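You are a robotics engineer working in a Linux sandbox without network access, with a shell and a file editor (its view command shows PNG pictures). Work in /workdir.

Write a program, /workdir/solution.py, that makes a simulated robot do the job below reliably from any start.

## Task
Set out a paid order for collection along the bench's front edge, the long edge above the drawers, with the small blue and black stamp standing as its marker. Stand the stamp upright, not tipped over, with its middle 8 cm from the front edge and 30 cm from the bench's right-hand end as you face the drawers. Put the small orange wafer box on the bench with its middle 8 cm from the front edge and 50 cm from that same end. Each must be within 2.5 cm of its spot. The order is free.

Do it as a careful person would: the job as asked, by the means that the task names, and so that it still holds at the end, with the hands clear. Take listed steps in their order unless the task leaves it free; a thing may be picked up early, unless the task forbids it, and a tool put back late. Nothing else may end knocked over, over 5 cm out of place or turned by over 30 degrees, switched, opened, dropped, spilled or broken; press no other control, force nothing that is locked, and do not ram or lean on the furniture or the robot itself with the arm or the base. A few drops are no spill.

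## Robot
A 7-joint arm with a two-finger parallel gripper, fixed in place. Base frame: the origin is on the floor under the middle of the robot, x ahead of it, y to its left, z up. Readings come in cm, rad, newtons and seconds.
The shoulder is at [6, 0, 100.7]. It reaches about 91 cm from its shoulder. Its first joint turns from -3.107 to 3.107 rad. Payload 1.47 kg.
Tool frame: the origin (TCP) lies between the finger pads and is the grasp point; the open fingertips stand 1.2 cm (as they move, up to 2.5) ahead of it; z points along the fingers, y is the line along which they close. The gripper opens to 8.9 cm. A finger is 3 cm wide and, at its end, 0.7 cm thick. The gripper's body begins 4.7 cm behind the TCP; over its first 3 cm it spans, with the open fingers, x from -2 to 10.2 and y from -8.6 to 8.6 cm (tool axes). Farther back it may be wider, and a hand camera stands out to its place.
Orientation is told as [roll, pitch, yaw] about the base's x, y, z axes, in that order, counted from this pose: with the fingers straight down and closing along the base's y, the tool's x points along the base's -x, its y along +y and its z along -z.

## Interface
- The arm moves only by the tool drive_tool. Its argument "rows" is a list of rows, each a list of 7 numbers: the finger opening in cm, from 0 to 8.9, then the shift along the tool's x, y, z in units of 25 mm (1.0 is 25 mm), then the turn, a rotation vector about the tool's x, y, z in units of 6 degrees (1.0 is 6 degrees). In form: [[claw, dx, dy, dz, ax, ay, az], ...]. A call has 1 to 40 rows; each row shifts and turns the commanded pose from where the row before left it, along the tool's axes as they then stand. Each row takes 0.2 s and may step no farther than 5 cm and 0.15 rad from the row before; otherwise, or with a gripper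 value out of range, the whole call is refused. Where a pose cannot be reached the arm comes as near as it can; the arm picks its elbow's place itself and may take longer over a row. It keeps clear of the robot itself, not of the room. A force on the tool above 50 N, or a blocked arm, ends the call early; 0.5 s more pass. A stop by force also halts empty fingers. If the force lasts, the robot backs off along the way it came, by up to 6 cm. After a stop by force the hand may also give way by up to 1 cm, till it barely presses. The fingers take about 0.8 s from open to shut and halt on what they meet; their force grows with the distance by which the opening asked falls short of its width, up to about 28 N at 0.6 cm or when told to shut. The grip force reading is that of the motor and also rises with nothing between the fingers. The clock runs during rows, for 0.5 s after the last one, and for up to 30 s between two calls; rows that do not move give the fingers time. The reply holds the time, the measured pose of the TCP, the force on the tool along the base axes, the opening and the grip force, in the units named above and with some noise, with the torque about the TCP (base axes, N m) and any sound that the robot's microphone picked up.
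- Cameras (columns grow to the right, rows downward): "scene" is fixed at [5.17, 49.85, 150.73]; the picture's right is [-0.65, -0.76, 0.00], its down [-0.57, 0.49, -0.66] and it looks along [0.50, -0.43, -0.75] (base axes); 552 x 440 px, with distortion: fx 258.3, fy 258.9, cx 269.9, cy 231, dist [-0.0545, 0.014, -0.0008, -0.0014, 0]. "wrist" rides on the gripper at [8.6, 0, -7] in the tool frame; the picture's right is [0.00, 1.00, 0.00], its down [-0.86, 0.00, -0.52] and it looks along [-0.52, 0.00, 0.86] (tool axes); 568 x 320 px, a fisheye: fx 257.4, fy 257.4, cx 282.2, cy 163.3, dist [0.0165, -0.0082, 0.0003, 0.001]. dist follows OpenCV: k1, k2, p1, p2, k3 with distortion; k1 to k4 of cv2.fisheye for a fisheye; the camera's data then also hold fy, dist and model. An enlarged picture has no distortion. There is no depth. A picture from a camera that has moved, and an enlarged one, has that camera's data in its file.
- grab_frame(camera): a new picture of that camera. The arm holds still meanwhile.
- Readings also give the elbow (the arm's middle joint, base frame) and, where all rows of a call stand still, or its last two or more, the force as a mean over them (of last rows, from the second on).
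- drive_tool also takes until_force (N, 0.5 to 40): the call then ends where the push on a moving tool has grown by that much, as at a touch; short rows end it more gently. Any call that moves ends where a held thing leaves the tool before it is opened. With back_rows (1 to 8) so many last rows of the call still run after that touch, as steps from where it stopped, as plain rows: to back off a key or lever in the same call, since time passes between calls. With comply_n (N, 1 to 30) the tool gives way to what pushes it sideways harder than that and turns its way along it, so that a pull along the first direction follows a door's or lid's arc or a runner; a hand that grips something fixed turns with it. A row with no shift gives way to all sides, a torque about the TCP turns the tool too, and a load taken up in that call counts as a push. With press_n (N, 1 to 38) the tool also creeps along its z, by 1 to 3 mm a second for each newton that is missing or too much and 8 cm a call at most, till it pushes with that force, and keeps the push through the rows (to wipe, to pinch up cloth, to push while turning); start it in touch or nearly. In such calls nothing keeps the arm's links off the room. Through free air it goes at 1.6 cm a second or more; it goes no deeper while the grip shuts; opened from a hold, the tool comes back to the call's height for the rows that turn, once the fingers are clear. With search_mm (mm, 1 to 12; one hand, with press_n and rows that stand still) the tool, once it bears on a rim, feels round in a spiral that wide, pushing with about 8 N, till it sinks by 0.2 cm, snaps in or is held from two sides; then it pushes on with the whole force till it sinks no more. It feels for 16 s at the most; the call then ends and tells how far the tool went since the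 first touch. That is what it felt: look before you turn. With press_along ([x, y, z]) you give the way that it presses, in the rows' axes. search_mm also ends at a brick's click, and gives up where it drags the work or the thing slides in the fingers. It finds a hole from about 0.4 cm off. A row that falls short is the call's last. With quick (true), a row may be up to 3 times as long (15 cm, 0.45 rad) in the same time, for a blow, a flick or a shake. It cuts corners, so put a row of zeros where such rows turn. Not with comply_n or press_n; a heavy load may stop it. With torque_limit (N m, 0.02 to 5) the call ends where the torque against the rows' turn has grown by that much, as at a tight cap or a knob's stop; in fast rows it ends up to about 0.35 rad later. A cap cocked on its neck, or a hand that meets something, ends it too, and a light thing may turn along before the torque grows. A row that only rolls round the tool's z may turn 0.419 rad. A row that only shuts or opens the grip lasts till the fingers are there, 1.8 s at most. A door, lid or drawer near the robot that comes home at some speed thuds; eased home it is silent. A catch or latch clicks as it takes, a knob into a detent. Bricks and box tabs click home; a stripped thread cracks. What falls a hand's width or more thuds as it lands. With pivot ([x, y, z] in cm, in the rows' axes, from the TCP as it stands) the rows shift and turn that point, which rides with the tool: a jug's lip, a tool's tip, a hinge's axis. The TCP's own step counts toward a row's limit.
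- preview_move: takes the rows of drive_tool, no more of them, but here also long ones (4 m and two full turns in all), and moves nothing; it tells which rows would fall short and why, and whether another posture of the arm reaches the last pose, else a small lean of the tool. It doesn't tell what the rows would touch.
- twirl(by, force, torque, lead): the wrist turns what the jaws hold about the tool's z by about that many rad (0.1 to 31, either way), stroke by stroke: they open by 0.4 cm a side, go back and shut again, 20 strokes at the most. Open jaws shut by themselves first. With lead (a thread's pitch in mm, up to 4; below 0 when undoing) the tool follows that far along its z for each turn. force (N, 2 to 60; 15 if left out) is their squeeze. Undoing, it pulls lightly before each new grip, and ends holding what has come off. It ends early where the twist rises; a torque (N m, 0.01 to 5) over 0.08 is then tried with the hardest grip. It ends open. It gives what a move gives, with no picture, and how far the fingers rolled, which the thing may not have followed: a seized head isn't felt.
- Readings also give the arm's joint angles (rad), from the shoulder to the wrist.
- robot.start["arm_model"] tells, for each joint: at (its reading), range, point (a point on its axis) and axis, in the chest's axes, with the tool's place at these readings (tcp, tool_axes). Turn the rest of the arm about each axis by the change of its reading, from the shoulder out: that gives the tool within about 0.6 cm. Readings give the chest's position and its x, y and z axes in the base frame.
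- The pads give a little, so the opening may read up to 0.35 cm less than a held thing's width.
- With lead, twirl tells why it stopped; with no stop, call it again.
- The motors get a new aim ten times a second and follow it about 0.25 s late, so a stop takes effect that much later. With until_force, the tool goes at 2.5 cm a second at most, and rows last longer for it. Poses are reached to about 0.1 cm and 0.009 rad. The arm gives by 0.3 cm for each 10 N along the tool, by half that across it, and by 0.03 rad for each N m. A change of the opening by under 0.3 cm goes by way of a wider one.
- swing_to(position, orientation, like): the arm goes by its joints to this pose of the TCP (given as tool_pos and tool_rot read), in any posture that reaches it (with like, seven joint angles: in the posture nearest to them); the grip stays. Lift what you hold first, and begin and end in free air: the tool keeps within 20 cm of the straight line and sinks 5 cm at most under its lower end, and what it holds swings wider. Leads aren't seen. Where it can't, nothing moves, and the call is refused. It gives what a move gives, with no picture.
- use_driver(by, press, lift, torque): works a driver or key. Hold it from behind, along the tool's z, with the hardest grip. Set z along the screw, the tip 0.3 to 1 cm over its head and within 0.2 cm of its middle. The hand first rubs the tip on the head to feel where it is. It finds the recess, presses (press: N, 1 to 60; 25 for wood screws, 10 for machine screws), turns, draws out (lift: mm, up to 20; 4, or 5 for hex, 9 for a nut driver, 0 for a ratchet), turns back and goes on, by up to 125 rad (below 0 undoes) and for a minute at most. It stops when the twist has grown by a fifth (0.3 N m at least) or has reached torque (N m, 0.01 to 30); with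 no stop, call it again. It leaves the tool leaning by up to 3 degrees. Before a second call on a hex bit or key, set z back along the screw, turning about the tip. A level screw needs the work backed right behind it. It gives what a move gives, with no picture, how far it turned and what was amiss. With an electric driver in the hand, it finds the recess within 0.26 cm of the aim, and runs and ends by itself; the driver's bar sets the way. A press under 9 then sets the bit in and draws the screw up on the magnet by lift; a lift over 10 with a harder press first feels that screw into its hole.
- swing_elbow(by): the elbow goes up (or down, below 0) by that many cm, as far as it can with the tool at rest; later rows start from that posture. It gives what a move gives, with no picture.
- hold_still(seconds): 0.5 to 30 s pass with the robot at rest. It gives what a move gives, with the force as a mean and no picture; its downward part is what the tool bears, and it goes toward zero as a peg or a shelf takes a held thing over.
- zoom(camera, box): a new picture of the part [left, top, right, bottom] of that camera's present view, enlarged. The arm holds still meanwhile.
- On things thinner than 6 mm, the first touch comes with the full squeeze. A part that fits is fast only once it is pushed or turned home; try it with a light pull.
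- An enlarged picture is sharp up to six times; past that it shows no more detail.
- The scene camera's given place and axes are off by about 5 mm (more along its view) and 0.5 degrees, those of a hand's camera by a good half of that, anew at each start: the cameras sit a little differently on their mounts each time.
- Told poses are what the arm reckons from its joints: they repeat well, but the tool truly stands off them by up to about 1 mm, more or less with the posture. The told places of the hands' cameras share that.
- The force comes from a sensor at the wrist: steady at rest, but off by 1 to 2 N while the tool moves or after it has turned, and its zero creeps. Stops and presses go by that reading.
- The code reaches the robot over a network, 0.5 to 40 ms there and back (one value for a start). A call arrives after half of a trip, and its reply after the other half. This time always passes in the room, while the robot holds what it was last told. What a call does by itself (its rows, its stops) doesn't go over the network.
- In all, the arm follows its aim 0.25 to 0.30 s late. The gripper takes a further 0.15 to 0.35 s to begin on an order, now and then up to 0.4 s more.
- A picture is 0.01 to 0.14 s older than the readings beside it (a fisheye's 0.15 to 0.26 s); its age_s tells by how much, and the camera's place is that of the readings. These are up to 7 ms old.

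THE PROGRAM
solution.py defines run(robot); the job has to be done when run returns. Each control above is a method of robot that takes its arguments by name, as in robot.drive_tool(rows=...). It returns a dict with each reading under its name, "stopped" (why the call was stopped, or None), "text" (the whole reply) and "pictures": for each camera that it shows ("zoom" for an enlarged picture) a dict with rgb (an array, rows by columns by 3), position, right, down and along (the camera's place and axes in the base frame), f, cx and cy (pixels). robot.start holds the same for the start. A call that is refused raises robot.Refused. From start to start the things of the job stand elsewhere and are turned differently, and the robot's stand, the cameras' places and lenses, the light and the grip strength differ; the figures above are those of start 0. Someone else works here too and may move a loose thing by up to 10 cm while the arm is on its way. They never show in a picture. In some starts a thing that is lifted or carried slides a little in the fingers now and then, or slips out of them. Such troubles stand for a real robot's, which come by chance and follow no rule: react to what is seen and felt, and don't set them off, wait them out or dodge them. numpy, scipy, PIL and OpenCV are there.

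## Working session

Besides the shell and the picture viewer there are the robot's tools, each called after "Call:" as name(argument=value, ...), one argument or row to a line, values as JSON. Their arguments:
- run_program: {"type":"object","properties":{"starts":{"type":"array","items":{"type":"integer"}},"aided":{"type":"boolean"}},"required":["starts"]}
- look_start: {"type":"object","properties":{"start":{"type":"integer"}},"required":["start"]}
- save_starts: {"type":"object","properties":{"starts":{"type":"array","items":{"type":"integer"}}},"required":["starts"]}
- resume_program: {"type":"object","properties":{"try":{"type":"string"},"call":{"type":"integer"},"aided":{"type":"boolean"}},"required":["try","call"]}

Start 0 reads:
clock: 0.0
tool_pos: [46.63, -11.82, 101.17]
tool_rot: [-0.002, 0.0, 0.003]
force: [0.0, 0.0, 0.0]
ft_torque: [0.0, 0.0, 0.0]
width: 8.88
finger_force: 0.0
joint angles: [-0.901, -0.218, 0.567, 2.105, 0.122, 1.223, 2.752]
elbow: [6.99, 3.3, 130.3]
chest position: [0.0, -0.01, 100.72]
chest axes: [[1.0, -0.0002, 0.0], [0.0002, 1.0, 0.0], [0.0, 0.0, 1.0]]
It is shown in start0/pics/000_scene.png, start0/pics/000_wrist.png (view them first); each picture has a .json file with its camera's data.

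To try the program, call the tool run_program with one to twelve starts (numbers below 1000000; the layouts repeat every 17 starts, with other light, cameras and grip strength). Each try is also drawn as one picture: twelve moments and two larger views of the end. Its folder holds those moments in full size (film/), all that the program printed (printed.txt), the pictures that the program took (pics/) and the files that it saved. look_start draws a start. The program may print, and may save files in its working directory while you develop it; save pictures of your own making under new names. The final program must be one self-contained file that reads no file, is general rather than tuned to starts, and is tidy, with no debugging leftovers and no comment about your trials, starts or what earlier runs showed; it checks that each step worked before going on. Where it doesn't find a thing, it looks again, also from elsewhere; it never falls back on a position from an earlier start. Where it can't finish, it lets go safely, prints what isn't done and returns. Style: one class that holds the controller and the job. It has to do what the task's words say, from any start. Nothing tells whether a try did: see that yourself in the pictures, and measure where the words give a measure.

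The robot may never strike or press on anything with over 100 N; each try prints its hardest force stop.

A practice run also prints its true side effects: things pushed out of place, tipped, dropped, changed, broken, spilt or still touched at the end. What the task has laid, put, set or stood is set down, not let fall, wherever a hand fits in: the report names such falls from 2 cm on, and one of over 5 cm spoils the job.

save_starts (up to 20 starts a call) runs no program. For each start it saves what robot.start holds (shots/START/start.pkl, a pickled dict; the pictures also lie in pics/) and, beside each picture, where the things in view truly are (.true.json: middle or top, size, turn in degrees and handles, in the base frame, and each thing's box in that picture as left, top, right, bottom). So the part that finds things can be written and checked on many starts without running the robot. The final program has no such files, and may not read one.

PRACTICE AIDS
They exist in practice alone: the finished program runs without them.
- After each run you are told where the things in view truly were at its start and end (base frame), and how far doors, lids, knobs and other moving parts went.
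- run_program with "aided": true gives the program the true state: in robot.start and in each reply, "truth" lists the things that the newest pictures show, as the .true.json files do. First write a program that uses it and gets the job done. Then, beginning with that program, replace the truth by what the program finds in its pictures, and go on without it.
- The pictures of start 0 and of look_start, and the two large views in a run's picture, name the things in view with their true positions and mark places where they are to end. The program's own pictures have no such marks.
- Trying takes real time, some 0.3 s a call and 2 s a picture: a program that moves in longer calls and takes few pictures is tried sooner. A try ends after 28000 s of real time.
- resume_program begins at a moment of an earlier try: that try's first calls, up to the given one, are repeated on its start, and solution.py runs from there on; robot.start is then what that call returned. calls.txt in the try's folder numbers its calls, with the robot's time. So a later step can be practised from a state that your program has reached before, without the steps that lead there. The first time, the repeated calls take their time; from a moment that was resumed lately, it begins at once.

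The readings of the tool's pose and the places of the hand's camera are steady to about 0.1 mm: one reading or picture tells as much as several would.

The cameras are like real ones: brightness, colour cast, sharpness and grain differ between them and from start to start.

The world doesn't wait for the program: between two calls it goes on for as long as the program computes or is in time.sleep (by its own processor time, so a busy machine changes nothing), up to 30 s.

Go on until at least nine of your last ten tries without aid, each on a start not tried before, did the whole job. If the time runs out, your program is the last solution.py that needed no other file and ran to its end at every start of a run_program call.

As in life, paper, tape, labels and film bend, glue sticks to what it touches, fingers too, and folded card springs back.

```bash
cd /workdir; ls -laR . | head -50; cat start0/pics/*.json; nproc; python3 -c "import cv2, numpy, scipy; print(cv2.__version__, numpy.__version__, scipy.__version__)"; pip list 2>/dev/null
```

```text
.:
total 16
drwxr-xr-x  4 agent agent 4096 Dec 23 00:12 .
drwxr-xr-x 22 root  root  4096 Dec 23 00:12 ..
drwxr-xr-x  2 agent agent 4096 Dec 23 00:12 pics
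drwxr-xr-x  3 agent agent 4096 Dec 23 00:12 start0

./pics:
total 8
drwxr-xr-x 2 agent agent 4096 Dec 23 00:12 .
drwxr-xr-x 4 agent agent 4096 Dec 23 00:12 ..

./start0:
total 12
drwxr-xr-x 3 agent agent 4096 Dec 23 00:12 .
drwxr-xr-x 4 agent agent 4096 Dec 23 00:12 ..
drwxr-xr-x 2 agent agent 4096 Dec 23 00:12 pics

./start0/pics:
total 588
drwxr-xr-x 2 agent agent   4096 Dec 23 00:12 .
drwxr-xr-x 3 agent agent   4096 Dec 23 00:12 ..
-rw-r--r-- 1 agent agent    273 Jan  1  1970 000_scene.json
-rw-r--r-- 1 agent agent 366886 Jan  1  1970 000_scene.png
-rw-r--r-- 1 agent agent    269 Jan  1  1970 000_wrist.json
-rw-r--r-- 1 agent agent 215936 Jan  1  1970 000_wrist.png
{"position": [5.17, 49.85, 150.73], "right": [-0.6522, -0.758, 0.0], "down": [-0.569, 0.4895, -0.6608], "along": [0.5009, -0.4309, -0.7506], "f": 258.3, "cx": 269.9, "cy": 231.0, "fy": 258.9, "dist": [-0.0545, 0.014, -0.0008, -0.0014, 0], "model": "radial", "age_s": 0.069}{"position": [37.99, -11.84, 108.2], "right": [-0.0048, 1.0, -0.0012], "down": [0.8556, 0.0048, 0.5177], "along": [0.5177, 0.0014, -0.8556], "f": 257.4, "cx": 282.2, "cy": 163.3, "fy": 257.4, "dist": [0.0165, -0.0082, 0.0003, 0.001], "model": "fisheye", "age_s": 0.176}2
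4.12.0 2.3.5 1.16.1
```

View /workdir/start0/pics/000_scene.png

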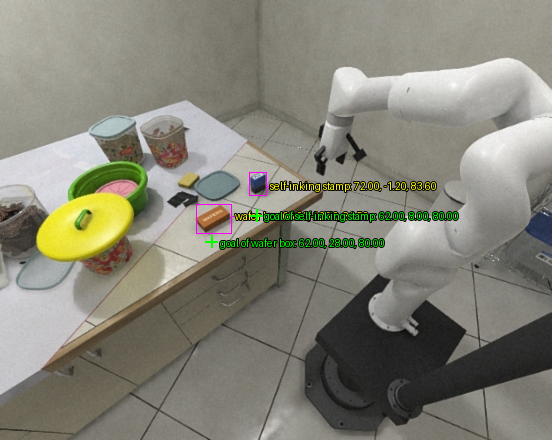

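View /workdir/start0/pics/000_wrist.png

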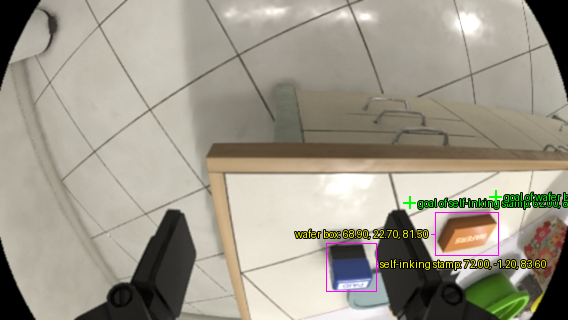

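Call:
save_starts(
  starts=[0,1,2,3,4,5,6,7,8,9,10,11,12,13,14,15,16,17,18,19],
)

```text
shots/0: start.pkl, pics/000_scene.true.json, pics/000_wrist.true.json
shots/1: start.pkl, pics/000_scene.true.json, pics/000_wrist.true.json
shots/2: start.pkl, pics/000_scene.true.json, pics/000_wrist.true.json
shots/3: start.pkl, pics/000_scene.true.json, pics/000_wrist.true.json
shots/4: start.pkl, pics/000_scene.true.json, pics/000_wrist.true.json
shots/5: start.pkl, pics/000_scene.true.json, pics/000_wrist.true.json
shots/6: start.pkl, pics/000_scene.true.json, pics/000_wrist.true.json
shots/7: start.pkl, pics/000_scene.true.json, pics/000_wrist.true.json
shots/8: start.pkl, pics/000_scene.true.json, pics/000_wrist.true.json
shots/9: start.pkl, pics/000_scene.true.json, pics/000_wrist.true.json
shots/10: start.pkl, pics/000_scene.true.json, pics/000_wrist.true.json
shots/11: start.pkl, pics/000_scene.true.json, pics/000_wrist.true.json
shots/12: start.pkl, pics/000_scene.true.json, pics/000_wrist.true.json
shots/13: start.pkl, pics/000_scene.true.json, pics/000_wrist.true.json
shots/14: start.pkl, pics/000_scene.true.json, pics/000_wrist.true.json
shots/15: start.pkl, pics/000_scene.true.json, pics/000_wrist.true.json
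shots/16: start.pkl, pics/000_scene.true.json, pics/000_wrist.true.json
shots/17: start.pkl, pics/000_scene.true.json, pics/000_wrist.true.json
shots/18: start.pkl, pics/000_scene.true.json, pics/000_wrist.true.json
shots/19: start.pkl, pics/000_scene.true.json, pics/000_wrist.true.json
```

```bash
cd /workdir; ls -R shots/0; cat shots/0/pics/*.true.json; python3 -c "
import pickle
s=pickle.load(open('shots/0/start.pkl','rb'))
for k,v in s.items():
    if k=='pictures':
        for c,p in v.items(): print(c,{a:(b.shape if a=='rgb' else b) for a,b in p.items()})
    else: print(k,v)
"
```

```text
shots/0:
pics
start.pkl

shots/0/pics:
000_scene.json
000_scene.png
000_scene.true.json
000_wrist.json
000_wrist.png
000_wrist.true.json
{"time_s": 0.0, "things": [{"name": "self-inking stamp", "centre": [72.0, -1.2, 83.6], "size": [6.2, 3.4, 7.2], "yaw": -90.0, "tilt": 0, "foot_top_z": [80.0, 87.2], "box": [249, 172, 266, 195]}, {"name": "bench corner", "top": [64.0, 15.0, 80.0], "size": [60.0, 18.0], "yaw": -90.0}, {"name": "wafer box", "centre": [68.9, 22.7, 81.5], "size": [11.0, 6.0, 3.0], "yaw": -90.0, "tilt": 0, "foot_top_z": [80.0, 83.0], "box": [196, 204, 231, 233]}]}{"time_s": 0.0, "things": [{"name": "self-inking stamp", "centre": [72.0, -1.2, 83.6], "size": [6.2, 3.4, 7.2], "yaw": -90.0, "tilt": 0, "foot_top_z": [80.0, 87.2], "box": [326, 243, 376, 291]}, {"name": "bench corner", "top": [64.0, 15.0, 80.0], "size": [60.0, 18.0], "yaw": -90.0}, {"name": "wafer box", "centre": [68.9, 22.7, 81.5], "size": [11.0, 6.0, 3.0], "yaw": -90.0, "tilt": 0, "foot_top_z": [80.0, 83.0], "box": [435, 212, 498, 255]}]}stopped None
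text clock: 0.0
tool_pos: [46.63, -11.82, 101.17]
tool_rot: [-0.002, 0.0, 0.003]
force: [0.0, 0.0, 0.0]
ft_torque: [0.0, 0.0, 0.0]
width: 8.88
finger_force: 0.0
joint angles: [-0.901, -0.218, 0.567, 2.105, 0.122, 1.223, 2.752]
elbow: [6.99, 3.3, 130.3]
chest position: [0.0, -0.01, 100.72]
chest axes: [[1.0, -0.0002, 0.0], [0.0002, 1.0, 0.0], [0.0, 0.0, 1.0]]
clock 0.0
tool_pos [46.63, -11.82, 101.17]
tool_rot [-0.002, 0.0, 0.003]
force [0.0, 0.0, 0.0]
ft_torque [0.0, 0.0, 0.0]
width 8.88
finger_force 0.0
joint angles [-0.901, -0.218, 0.567, 2.105, 0.122, 1.223, 2.752]
elbow [6.99, 3.3, 130.3]
chest position [0.0, -0.01, 100.72]
chest axes [[1.0, -0.0002, 0.0], [0.0002, 1.0, 0.0], [0.0, 0.0, 1.0]]
scene {'position': array([  5.17,  49.85, 150.73]), 'right': array([-0.6522, -0.758 ,  0.    ]), 'down': array([-0.569 ,  0.4895, -0.6608]), 'along': array([ 0.5009, -0.4309, -0.7506]), 'f': 258.3, 'cx': 269.9, 'cy': 231.0, 'fy': 258.9, 'dist': array([-0.0545,  0.014 , -0.0008, -0.0014,  0.    ]), 'model': 'radial', 'age_s': 0.069, 'rgb': (440, 552, 3)}
wrist {'position': array([ 37.99, -11.84, 108.2 ]), 'right': array([-0.0048,  1.    , -0.0012]), 'down': array([0.8556, 0.0048, 0.5177]), 'along': array([ 0.5177,  0.0014, -0.8556]), 'f': 257.4, 'cx': 282.2, 'cy': 163.3, 'fy': 257.4, 'dist': array([ 0.0165, -0.0082,  0.0003,  0.001 ]), 'model': 'fisheye', 'age_s': 0.176, 'rgb': (320, 568, 3)}
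arm_model {'at': [-0.90076, -0.21852, 0.56776, 2.10539, 0.1227, 1.22278, 2.75204], 'range': [[-3.05433, 3.05433], [-2.02458, 2.05949], [-3.05433, 3.05433], [-0.05236, 3.15905], [-3.05433, 3.05433], [-1.65806, 3.10669], [-3.05433, 3.05433]], 'point': [[6.0, 0.0, 0.0], [6.0, 0.0, 0.0], [2.06, 4.98, 28.6], [6.95, 3.34, 29.56], [39.57, -8.89, 25.14], [39.57, -8.89, 25.14], [46.62, -11.76, 15.45]], 'axis': [[0.0, 0.0, 1.0], [0.7838, 0.621, 0.0], [-0.1346, 0.1699, 0.9762], [0.3348, 0.935, -0.1165], [0.871, -0.3543, -0.3402], [0.3763, 0.9265, -0.0015], [0.0003, -0.0017, -1.0]], 'slides': [False, False, False, False, False, False, False], 'tcp': [46.62, -11.79, 0.47], 'tool_axes': [[-1.0, -0.0038, -0.0003], [-0.0038, 1.0, -0.0017], [0.0003, -0.0017, -1.0]]}
```

```bash
cd /workdir; mkdir -p dev; cat > dev/mont.py <<'E'
import pickle,cv2,numpy as np,json,sys
ims=[];ws=[]
for i in range(20):
    s=pickle.load(open(f'shots/{i}/start.pkl','rb'))
    a=s['pictures']['scene']['rgb'][:,:,::-1].copy(); cv2.putText(a,str(i),(5,20),0,0.7,(0,0,255),2); ims.append(a)
    a=s['pictures']['wrist']['rgb'][:,:,::-1].copy(); cv2.putText(a,str(i),(5,20),0,0.7,(0,0,255),2); ws.append(a)
    print(i,s['tool_pos'],s['tool_rot'],s['pictures']['scene']['position'],s.get('chest position'))
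    print('   ',open(f'shots/{i}/pics/000_scene.true.json').read().replace('\n','').replace('  ',''))
for k in range(0,18,6):
    cv2.imwrite(f'dev/scene{k}.png',np.vstack([np.hstack(ims[k:k+3]),np.hstack(ims[k+3:k+6])]))
for k in range(0,18,9):
    cv2.imwrite(f'dev/wrist{k}.png',np.vstack([np.hstack(ws[k+j:k+j+3]) for j in (0,3,6)]))
E
python3 dev/mont.py
```

```text
0 [46.63, -11.82, 101.17] [-0.002, 0.0, 0.003] [  5.17  49.85 150.73] [0.0, -0.01, 100.72]
    {"time_s": 0.0, "things": [{"name": "self-inking stamp", "centre": [72.0, -1.2, 83.6], "size": [6.2, 3.4, 7.2], "yaw": -90.0, "tilt": 0, "foot_top_z": [80.0, 87.2], "box": [249, 172, 266, 195]}, {"name": "bench corner", "top": [64.0, 15.0, 80.0], "size": [60.0, 18.0], "yaw": -90.0}, {"name": "wafer box", "centre": [68.9, 22.7, 81.5], "size": [11.0, 6.0, 3.0], "yaw": -90.0, "tilt": 0, "foot_top_z": [80.0, 83.0], "box": [196, 204, 231, 233]}]}
1 [40.83, -21.78, 103.37] [0.0, 0.0, 0.0] [ 22.16  49.79 134.76] [-0.01, 0.0, 100.72]
    {"time_s": 0.0, "things": [{"name": "self-inking stamp", "centre": [78.9, -18.7, 83.6], "size": [6.2, 3.4, 7.2], "yaw": -90.0, "tilt": 0, "foot_top_z": [80.0, 87.2], "box": [249, 155, 267, 181]}, {"name": "bench corner", "top": [69.0, 10.0, 80.0], "size": [60.0, 18.0], "yaw": -90.0}, {"name": "wafer box", "centre": [62.6, 14.0, 81.5], "size": [11.0, 6.0, 3.0], "yaw": -90.0, "tilt": 0, "foot_top_z": [80.0, 83.0], "box": [207, 225, 253, 266]}]}
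2 [43.36, 31.12, 100.82] [0.0, 0.0, 0.0] [  5.09 -49.78 150.74] [0.0, -0.0, 100.71]
    {"time_s": 0.0, "things": [{"name": "self-inking stamp", "centre": [68.2, -1.4, 83.6], "size": [6.2, 3.4, 7.2], "yaw": -90.0, "tilt": 0, "foot_top_z": [80.0, 87.2], "box": [377, 204, 400, 230]}, {"name": "bench corner", "top": [64.0, 20.0, 80.0], "size": [60.0, 18.0], "yaw": -90.0}, {"name": "wafer box", "centre": [70.0, 23.2, 81.5], "size": [11.0, 6.0, 3.0], "yaw": -90.0, "tilt": 0, "foot_top_z": [80.0, 83.0], "box": [340, 167, 368, 191]}]}
3 [46.79, 25.8, 110.24] [0.0, 0.0, 0.002] [ 22.27 -49.82 150.84] [0.02, 0.01, 100.69]
    {"time_s": 0.0, "things": [{"name": "self-inking stamp", "centre": [78.2, 8.5, 83.6], "size": [6.2, 3.4, 7.2], "yaw": -90.0, "tilt": 0, "foot_top_z": [80.0, 87.2], "box": [210, 288, 228, 313]}, {"name": "bench corner", "top": [69.0, 20.0, 80.0], "size": [60.0, 18.0], "yaw": -90.0}, {"name": "wafer box", "centre": [73.1, 24.5, 81.5], "size": [11.0, 6.0, 3.0], "yaw": -90.0, "tilt": 0, "foot_top_z": [80.0, 83.0], "box": [162, 284, 195, 310]}]}
4 [44.98, -10.92, 100.98] [0.0, 0.0, 0.0] [  5.21  64.86 134.74] [0.01, -0.0, 100.69]
    {"time_s": 0.0, "things": [{"name": "self-inking stamp", "centre": [70.0, -9.7, 83.6], "size": [6.2, 3.4, 7.2], "yaw": -90.0, "tilt": 0, "foot_top_z": [80.0, 87.2], "box": [317, 145, 334, 166]}, {"name": "bench corner", "top": [64.0, 20.0, 80.0], "size": [60.0, 18.0], "yaw": -90.0}, {"name": "wafer box", "centre": [56.5, 29.0, 81.5], "size": [11.0, 6.0, 3.0], "yaw": -90.0, "tilt": 0, "foot_top_z": [80.0, 83.0], "box": [252, 195, 289, 223]}]}
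5 [26.38, 36.88, 109.68] [0.0, 0.0, 0.0] [ 40.04 -64.72 150.79] [0.02, 0.0, 100.69]
    {"time_s": 0.0, "things": [{"name": "self-inking stamp", "centre": [71.5, -10.5, 83.6], "size": [6.2, 3.4, 7.2], "yaw": -90.0, "tilt": 0, "foot_top_z": [80.0, 87.2], "box": [331, 284, 350, 313]}, {"name": "bench corner", "top": [64.0, 10.0, 80.0], "size": [60.0, 18.0], "yaw": -90.0}, {"name": "wafer box", "centre": [69.8, 25.9, 81.5], "size": [11.0, 6.0, 3.0], "yaw": -90.0, "tilt": 0, "foot_top_z": [80.0, 83.0], "box": [296, 228, 317, 250]}]}
6 [45.1, 1.83, 108.96] [0.002, -0.002, 0.002] [  5.15  49.81 150.73] [0.01, -0.02, 100.71]
    {"time_s": 0.0, "things": [{"name": "self-inking stamp", "centre": [71.0, 0.8, 83.6], "size": [6.2, 3.4, 7.2], "yaw": -90.0, "tilt": 0, "foot_top_z": [80.0, 87.2], "box": [206, 180, 226, 205]}, {"name": "bench corner", "top": [64.0, 10.0, 80.0], "size": [60.0, 18.0], "yaw": -90.0}, {"name": "wafer box", "centre": [71.0, 20.1, 81.5], "size": [11.0, 6.0, 3.0], "yaw": -90.0, "tilt": 0, "foot_top_z": [80.0, 83.0], "box": [154, 210, 194, 243]}]}
7 [37.17, 38.32, 107.54] [0.0, 0.0, 0.0] [  5.24 -49.79 134.84] [0.01, 0.01, 100.69]
    {"time_s": 0.0, "things": [{"name": "self-inking stamp", "centre": [76.1, -19.8, 83.6], "size": [6.2, 3.4, 7.2], "yaw": -90.0, "tilt": 0, "foot_top_z": [80.0, 87.2], "box": [335, 263, 359, 292]}, {"name": "bench corner", "top": [69.0, 10.0, 80.0], "size": [60.0, 18.0], "yaw": -90.0}, {"name": "wafer box", "centre": [62.1, 14.5, 81.5], "size": [11.0, 6.0, 3.0], "yaw": -90.0, "tilt": 0, "foot_top_z": [80.0, 83.0], "box": [222, 251, 257, 275]}]}
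8 [37.53, 18.22, 108.92] [-0.002, 0.0, 0.0] [  5.03 -49.7  150.82] [-0.0, 0.01, 100.7]
    {"time_s": 0.0, "things": [{"name": "self-inking stamp", "centre": [66.3, -10.0, 83.6], "size": [6.2, 3.4, 7.2], "yaw": -90.0, "tilt": 0, "foot_top_z": [80.0, 87.2], "box": [430, 329, 460, 360]}, {"name": "bench corner", "top": [59.0, 10.0, 80.0], "size": [60.0, 18.0], "yaw": -90.0}, {"name": "wafer box", "centre": [62.7, 15.5, 81.5], "size": [11.0, 6.0, 3.0], "yaw": -90.0, "tilt": 0, "foot_top_z": [80.0, 83.0], "box": [376, 281, 405, 307]}]}
9 [42.53, -7.52, 102.6] [0.0, 0.0, 0.0] [  5.28  49.87 134.83] [0.01, 0.0, 100.69]
    {"time_s": 0.0, "things": [{"name": "self-inking stamp", "centre": [68.6, 4.7, 83.6], "size": [6.2, 3.4, 7.2], "yaw": -90.0, "tilt": 0, "foot_top_z": [80.0, 87.2], "box": [302, 243, 325, 271]}, {"name": "bench corner", "top": [64.0, 20.0, 80.0], "size": [60.0, 18.0], "yaw": -90.0}, {"name": "wafer box", "centre": [56.6, 23.8, 81.5], "size": [11.0, 6.0, 3.0], "yaw": -90.0, "tilt": 0, "foot_top_z": [80.0, 83.0], "box": [250, 289, 299, 324]}]}
10 [45.81, 6.56, 104.0] [0.0, 0.0, 0.0] [  5.27  49.87 150.82] [0.01, -0.01, 100.69]
    {"time_s": 0.0, "things": [{"name": "self-inking stamp", "centre": [72.7, -0.4, 83.6], "size": [6.2, 3.4, 7.2], "yaw": -90.0, "tilt": 0, "foot_top_z": [80.0, 87.2], "box": [296, 256, 311, 274]}, {"name": "bench corner", "top": [64.0, 15.0, 80.0], "size": [60.0, 18.0], "yaw": -90.0}, {"name": "wafer box", "centre": [57.1, 19.2, 81.5], "size": [11.0, 6.0, 3.0], "yaw": -90.0, "tilt": 0, "foot_top_z": [80.0, 83.0], "box": [266, 295, 298, 321]}]}
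11 [41.5, -7.39, 103.85] [0.0, -0.001, 0.002] [  5.05  49.81 150.7 ] [-0.02, 0.0, 100.71]
    {"time_s": 0.0, "things": [{"name": "self-inking stamp", "centre": [69.0, -7.2, 83.6], "size": [6.2, 3.4, 7.2], "yaw": -90.0, "tilt": 0, "foot_top_z": [80.0, 87.2], "box": [137, 151, 158, 177]}, {"name": "bench corner", "top": [64.0, 15.0, 80.0], "size": [60.0, 18.0], "yaw": -90.0}, {"name": "wafer box", "centre": [70.6, 26.1, 81.5], "size": [11.0, 6.0, 3.0], "yaw": -90.0, "tilt": 0, "foot_top_z": [80.0, 83.0], "box": [69, 222, 112, 260]}]}
12 [39.17, 0.29, 108.91] [-0.002, 0.0, 0.0] [  5.29 -64.81 134.95] [0.0, -0.01, 100.69]
    {"time_s": 0.0, "things": [{"name": "self-inking stamp", "centre": [70.3, -7.4, 83.6], "size": [6.2, 3.4, 7.2], "yaw": -90.0, "tilt": 0, "foot_top_z": [80.0, 87.2], "box": [223, 319, 241, 344]}, {"name": "bench corner", "top": [64.0, 10.0, 80.0], "size": [60.0, 18.0], "yaw": -90.0}, {"name": "wafer box", "centre": [65.6, 9.0, 81.5], "size": [11.0, 6.0, 3.0], "yaw": -90.0, "tilt": 0, "foot_top_z": [80.0, 83.0], "box": [176, 319, 208, 341]}]}
13 [43.41, 31.14, 99.42] [0.0, -0.002, -0.001] [  5.14 -49.73 150.83] [-0.0, 0.01, 100.69]
    {"time_s": 0.0, "things": [{"name": "self-inking stamp", "centre": [73.4, -1.8, 83.6], "size": [6.2, 3.4, 7.2], "yaw": -90.0, "tilt": 0, "foot_top_z": [80.0, 87.2], "box": [376, 282, 398, 309]}, {"name": "bench corner", "top": [64.0, 20.0, 80.0], "size": [60.0, 18.0], "yaw": -90.0}, {"name": "wafer box", "centre": [56.3, 36.5, 81.5], "size": [11.0, 6.0, 3.0], "yaw": -90.0, "tilt": 0, "foot_top_z": [80.0, 83.0], "box": [279, 248, 304, 269]}]}
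14 [32.57, 36.81, 103.81] [-0.001, 0.0, 0.0] [  5.18 -49.77 134.79] [0.01, 0.01, 100.69]
    {"time_s": 0.0, "things": [{"name": "self-inking stamp", "centre": [68.0, -5.1, 83.6], "size": [6.2, 3.4, 7.2], "yaw": -90.0, "tilt": 0, "foot_top_z": [80.0, 87.2], "box": [334, 204, 358, 235]}, {"name": "bench corner", "top": [64.0, 10.0, 80.0], "size": [60.0, 18.0], "yaw": -90.0}, {"name": "wafer box", "centre": [65.9, 16.3, 81.5], "size": [11.0, 6.0, 3.0], "yaw": -90.0, "tilt": 0, "foot_top_z": [80.0, 83.0], "box": [279, 187, 312, 211]}]}
15 [45.04, -7.92, 110.51] [0.002, 0.002, 0.0] [ 22.16 -49.77 134.79] [0.01, -0.01, 100.7]
    {"time_s": 0.0, "things": [{"name": "self-inking stamp", "centre": [70.7, -9.7, 83.6], "size": [6.2, 3.4, 7.2], "yaw": -90.0, "tilt": 0, "foot_top_z": [80.0, 87.2], "box": [314, 235, 336, 264]}, {"name": "bench corner", "top": [64.0, 20.0, 80.0], "size": [60.0, 18.0], "yaw": -90.0}, {"name": "wafer box", "centre": [56.3, 21.1, 81.5], "size": [11.0, 6.0, 3.0], "yaw": -90.0, "tilt": 0, "foot_top_z": [80.0, 83.0], "box": [227, 211, 255, 235]}]}
16 [37.45, -21.41, 109.55] [0.001, 0.002, 0.0] [  5.25  64.78 134.87] [0.01, -0.0, 100.7]
    {"time_s": 0.0, "things": [{"name": "self-inking stamp", "centre": [72.3, -1.4, 83.6], "size": [6.2, 3.4, 7.2], "yaw": -90.0, "tilt": 0, "foot_top_z": [80.0, 87.2], "box": [279, 259, 297, 283]}, {"name": "bench corner", "top": [64.0, 10.0, 80.0], "size": [60.0, 18.0], "yaw": -90.0}, {"name": "wafer box", "centre": [71.2, 31.9, 81.5], "size": [11.0, 6.0, 3.0], "yaw": -90.0, "tilt": 0, "foot_top_z": [80.0, 83.0], "box": [185, 298, 229, 332]}]}
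17 [45.9, -11.84, 101.54] [0.0, 0.0, 0.0] [  5.35  64.88 150.78] [-0.0, 0.01, 100.71]
    {"time_s": 0.0, "things": [{"name": "self-inking stamp", "centre": [72.0, -1.2, 83.6], "size": [6.2, 3.4, 7.2], "yaw": -90.0, "tilt": 0, "foot_top_z": [80.0, 87.2], "box": [363, 252, 381, 272]}, {"name": "bench corner", "top": [64.0, 15.0, 80.0], "size": [60.0, 18.0], "yaw": -90.0}, {"name": "wafer box", "centre": [68.9, 22.7, 81.5], "size": [11.0, 6.0, 3.0], "yaw": -90.0, "tilt": 0, "foot_top_z": [80.0, 83.0], "box": [308, 273, 341, 295]}]}
18 [44.33, -16.3, 102.73] [-0.002, 0.0, 0.0] [  5.31  49.89 150.85] [-0.0, 0.01, 100.7]
    {"time_s": 0.0, "things": [{"name": "self-inking stamp", "centre": [78.9, -18.7, 83.6], "size": [6.2, 3.4, 7.2], "yaw": -90.0, "tilt": 0, "foot_top_z": [80.0, 87.2], "box": [350, 272, 367, 292]}, {"name": "bench corner", "top": [69.0, 10.0, 80.0], "size": [60.0, 18.0], "yaw": -90.0}, {"name": "wafer box", "centre": [62.6, 14.0, 81.5], "size": [11.0, 6.0, 3.0], "yaw": -90.0, "tilt": 0, "foot_top_z": [80.0, 83.0], "box": [290, 319, 327, 346]}]}
19 [38.32, 16.72, 107.21] [0.0, 0.0, 0.0] [  5.25 -64.77 134.89] [0.02, -0.0, 100.69]
    {"time_s": 0.0, "things": [{"name": "self-inking stamp", "centre": [68.2, -1.4, 83.6], "size": [6.2, 3.4, 7.2], "yaw": -90.0, "tilt": 0, "foot_top_z": [80.0, 87.2], "box": [249, 284, 267, 312]}, {"name": "bench corner", "top": [64.0, 20.0, 80.0], "size": [60.0, 18.0], "yaw": -90.0}, {"name": "wafer box", "centre": [70.0, 23.2, 81.5], "size": [11.0, 6.0, 3.0], "yaw": -90.0, "tilt": 0, "foot_top_z": [80.0, 83.0], "box": [202, 269, 232, 290]}]}
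```

View /workdir/dev/scene0.png

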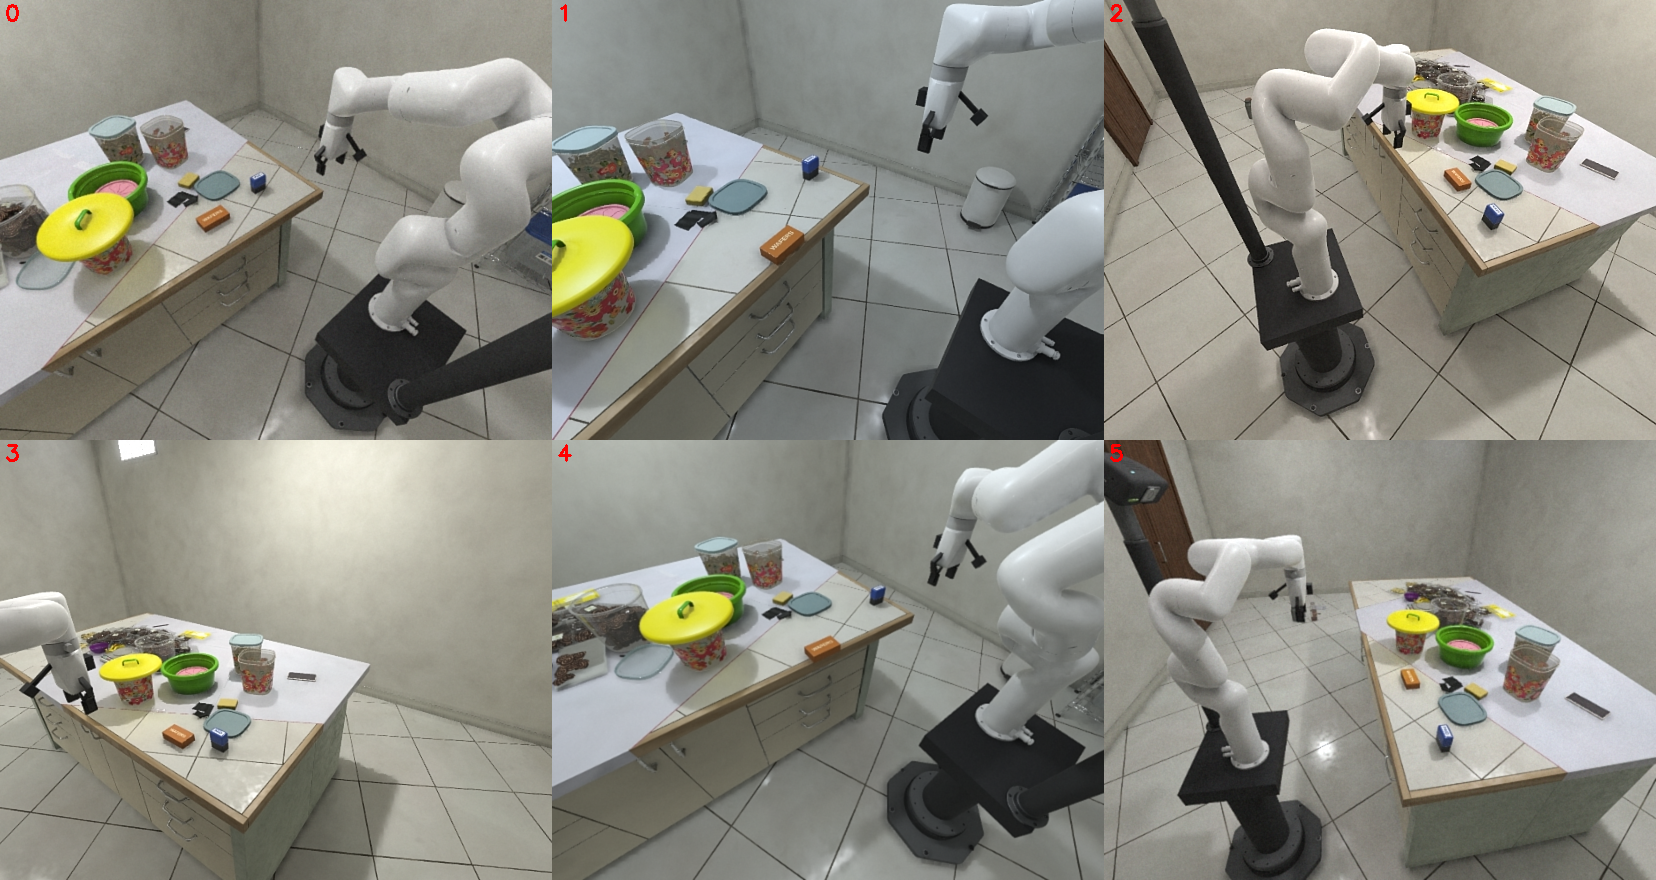

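View /workdir/dev/scene6.png

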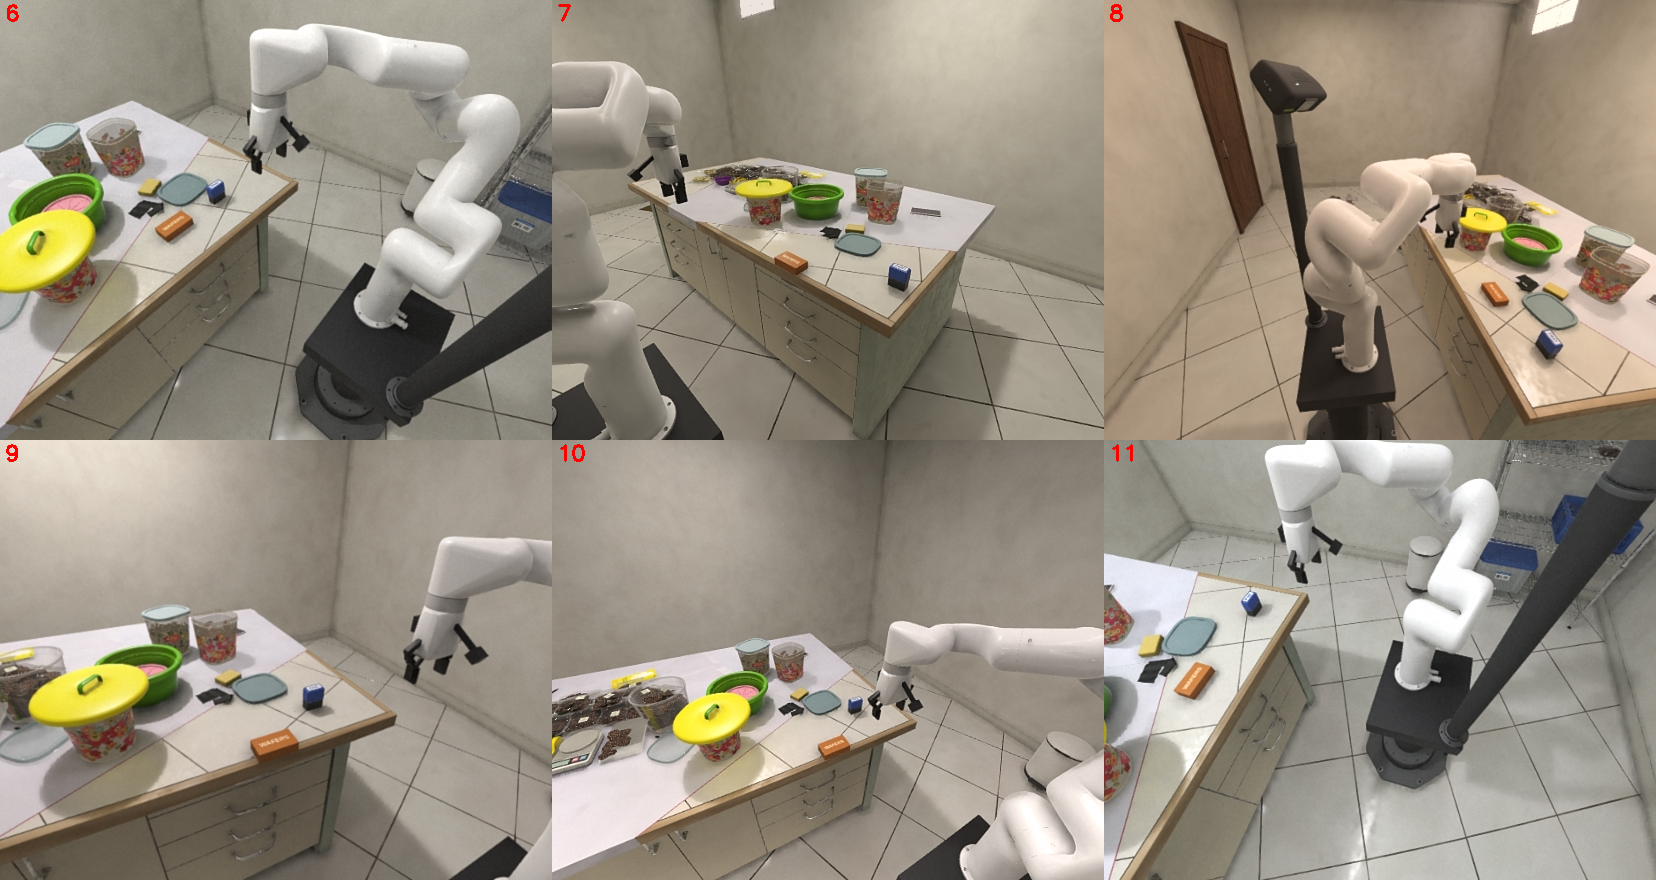

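View /workdir/dev/scene12.png

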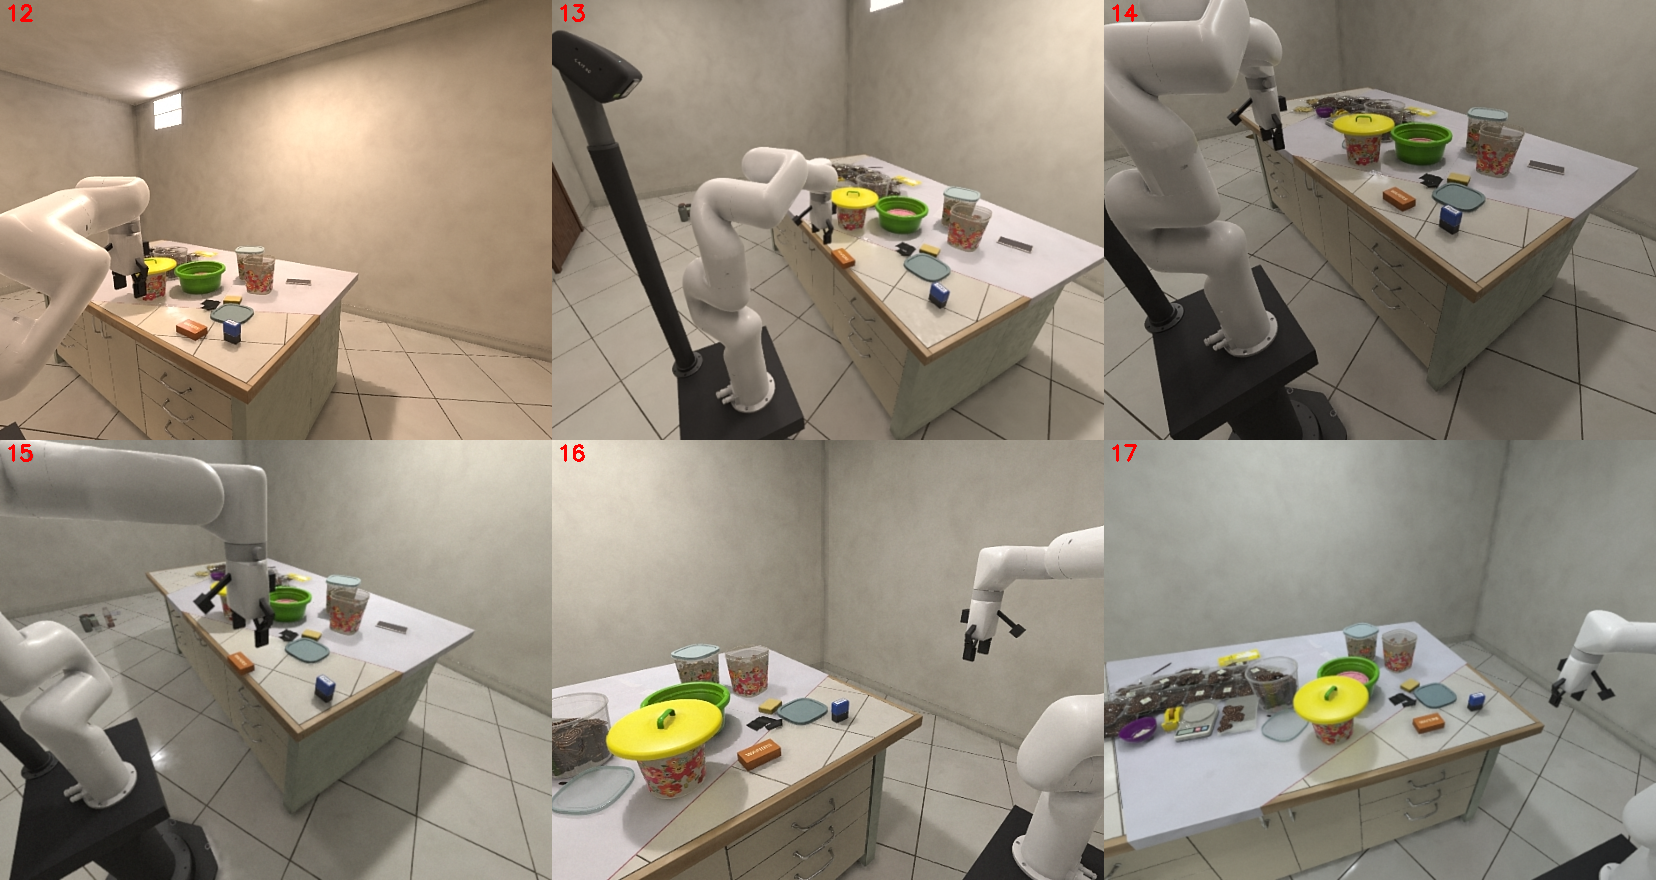

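View /workdir/dev/wrist0.png

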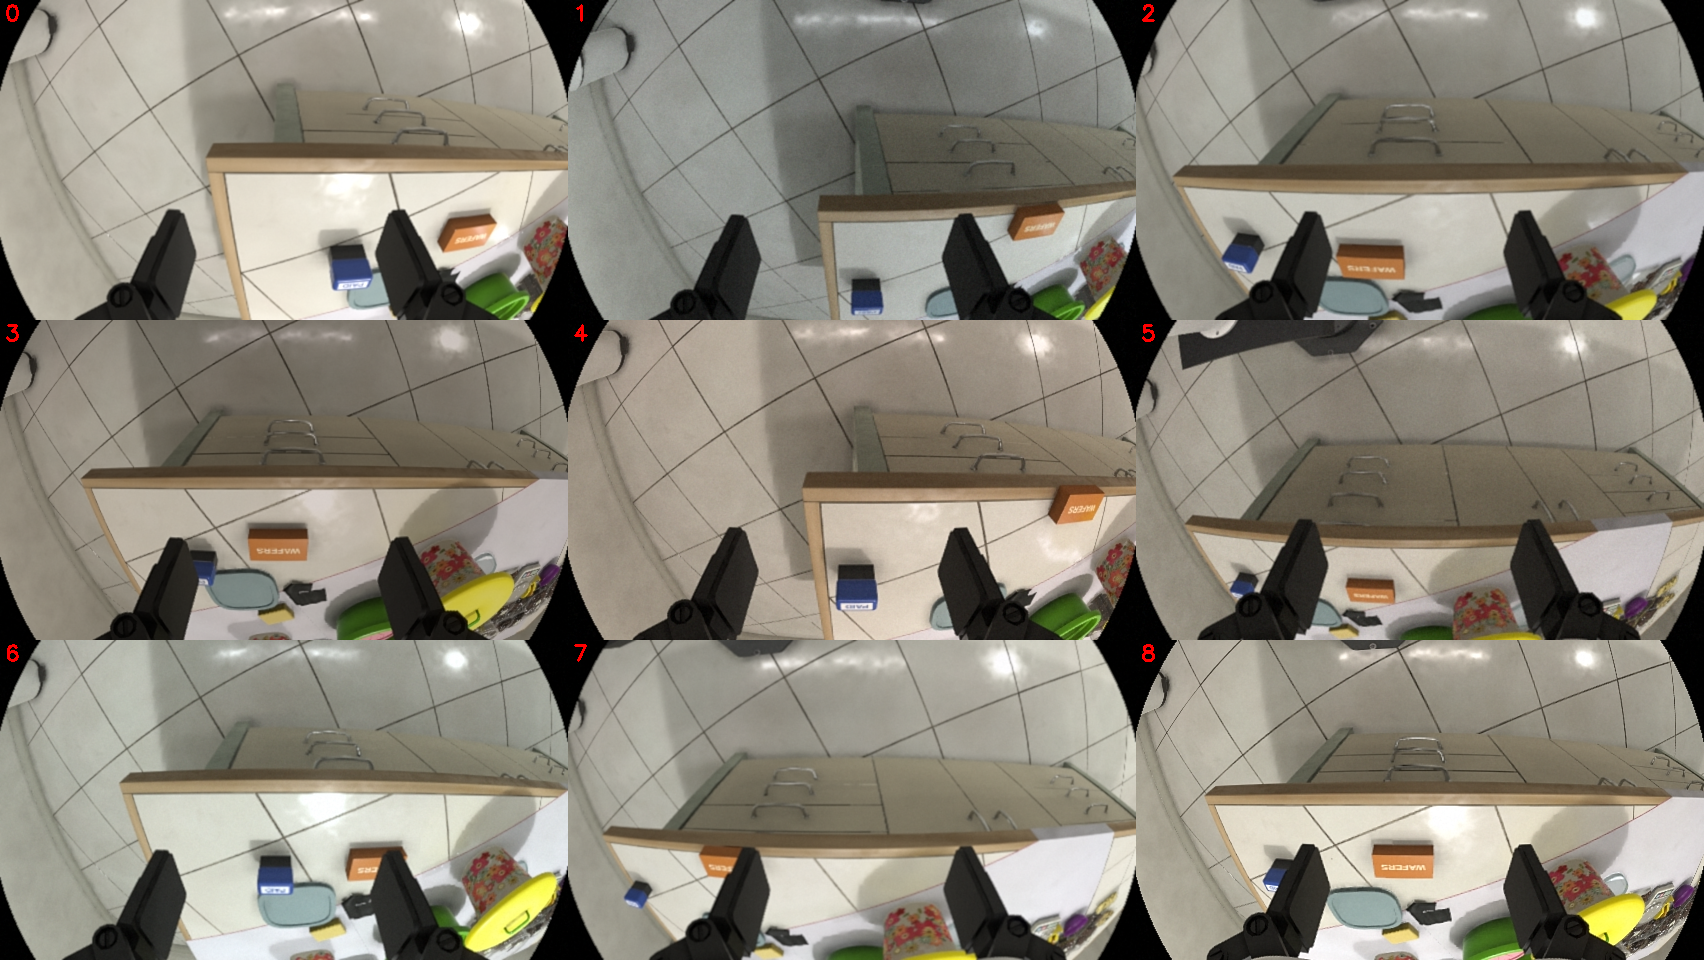

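View /workdir/dev/wrist9.png

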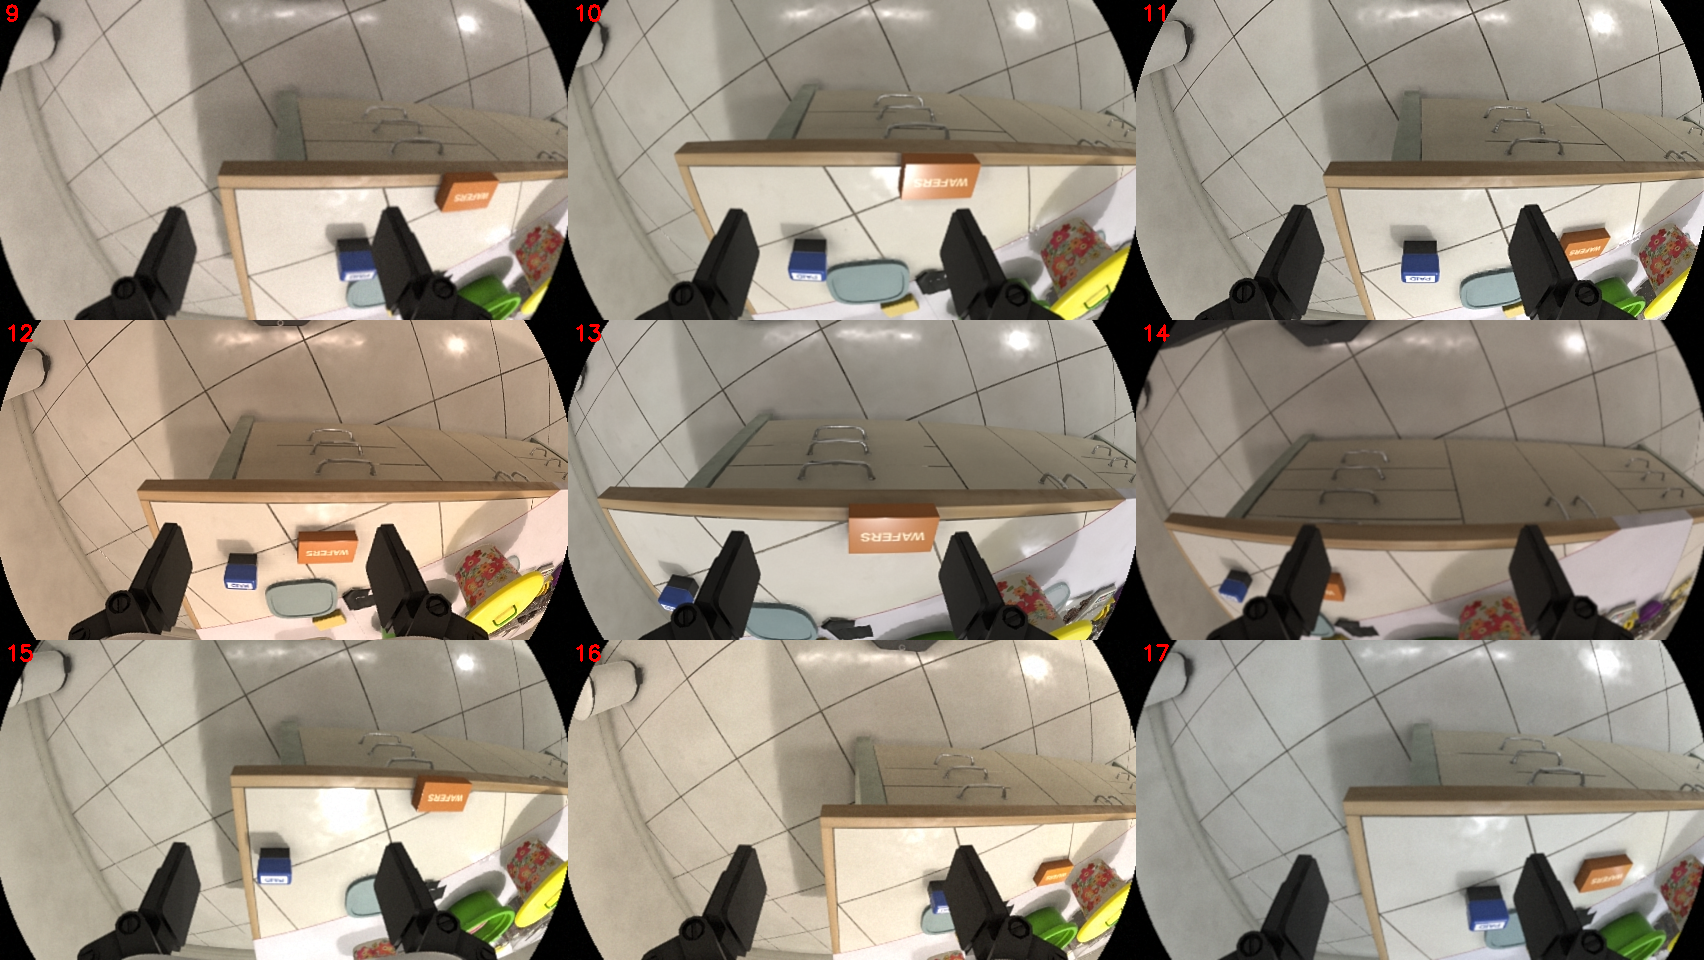

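```bash
cd /workdir; cat > solution.py <<'E'
import numpy as np, pickle
from scipy.spatial.transform import Rotation as Rot
R0=np.diag([-1.,1,-1])
def ori(yaw=0,pitch=0,roll=0): return Rot.from_euler('xyz',[roll,pitch,yaw]).as_matrix()@R0
class J:
    def __init__(s,r): s.r=r; s.st=r.start; s.claw=8.9; s.log=[]
    def pose(s): return np.array(s.st['tool_pos']), Rot.from_euler('xyz',s.st['tool_rot']).as_matrix()@R0
    def move(s,p,R,step=4,**k):
        p0,Ra=s.pose(); p=np.array(p,float)
        rv=Rot.from_matrix(Ra.T@R).as_rotvec()
        n=int(max(1,np.ceil(np.linalg.norm(p-p0)/step),np.ceil(np.linalg.norm(rv)/0.14)))
        rows=[]
        for i in range(n):
            Ri=Ra@Rot.from_rotvec(rv*i/n).as_matrix()
            rows.append([s.claw]+list(map(float,Ri.T@(p-p0)/n/2.5))+list(map(float,np.degrees(rv)/n/6)))
        s.st=s.r.drive_tool(rows=rows,**k)
        print(s.st['text'], list(s.st.keys()), list(s.st['pictures'].keys()))
    def look(s):
        a=s.r.grab_frame(camera='wrist'); s.log.append(a); print(a['text'],list(a.keys()))
        return a
def run(robot):
    j=J(robot)
    T={t['name']:t for t in robot.start['truth']} if isinstance(robot.start['truth'],list) else None
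    print(robot.start['truth'])
    c=np.array(T['bench corner']['top']); st=np.array(T['self-inking stamp']['centre']); wb=np.array(T['wafer box']['centre'])
    j.move(c+[-3,-20,28],ori(0,0.25)); j.look()
    j.move(c+[-3,5,28],ori(0,0.25)); j.look()
    j.move(c+[-6,-7,28],ori(0,0)); j.look()
    j.move(st+[0,0,14],ori(0)); j.look()
    a=robot.zoom(camera='wrist',box=[200,60,370,200]); j.log.append(a); print(a['text'],{k:v for k,v in a['pictures']['zoom'].items() if k!='rgb'})
    j.move(st+[0,0,14],ori(np.pi/2)); j.look()
    j.move(st+[0,0,7],ori(np.pi/2)); j.look()
    j.move(st+[0,0,1.5],ori(np.pi/2)); j.look()
    j.move(st+[0,0,20],ori(np.pi/2))
    j.move(wb+[0,0,16],ori(np.pi/2)); j.look()
    j.move(wb+[0,0,7],ori(np.pi/2)); j.look()
    j.move(wb+[0,0,22],ori(np.pi/2))
    pickle.dump(j.log,open('log.pkl','wb'))
E
```

```text
(no output)
```

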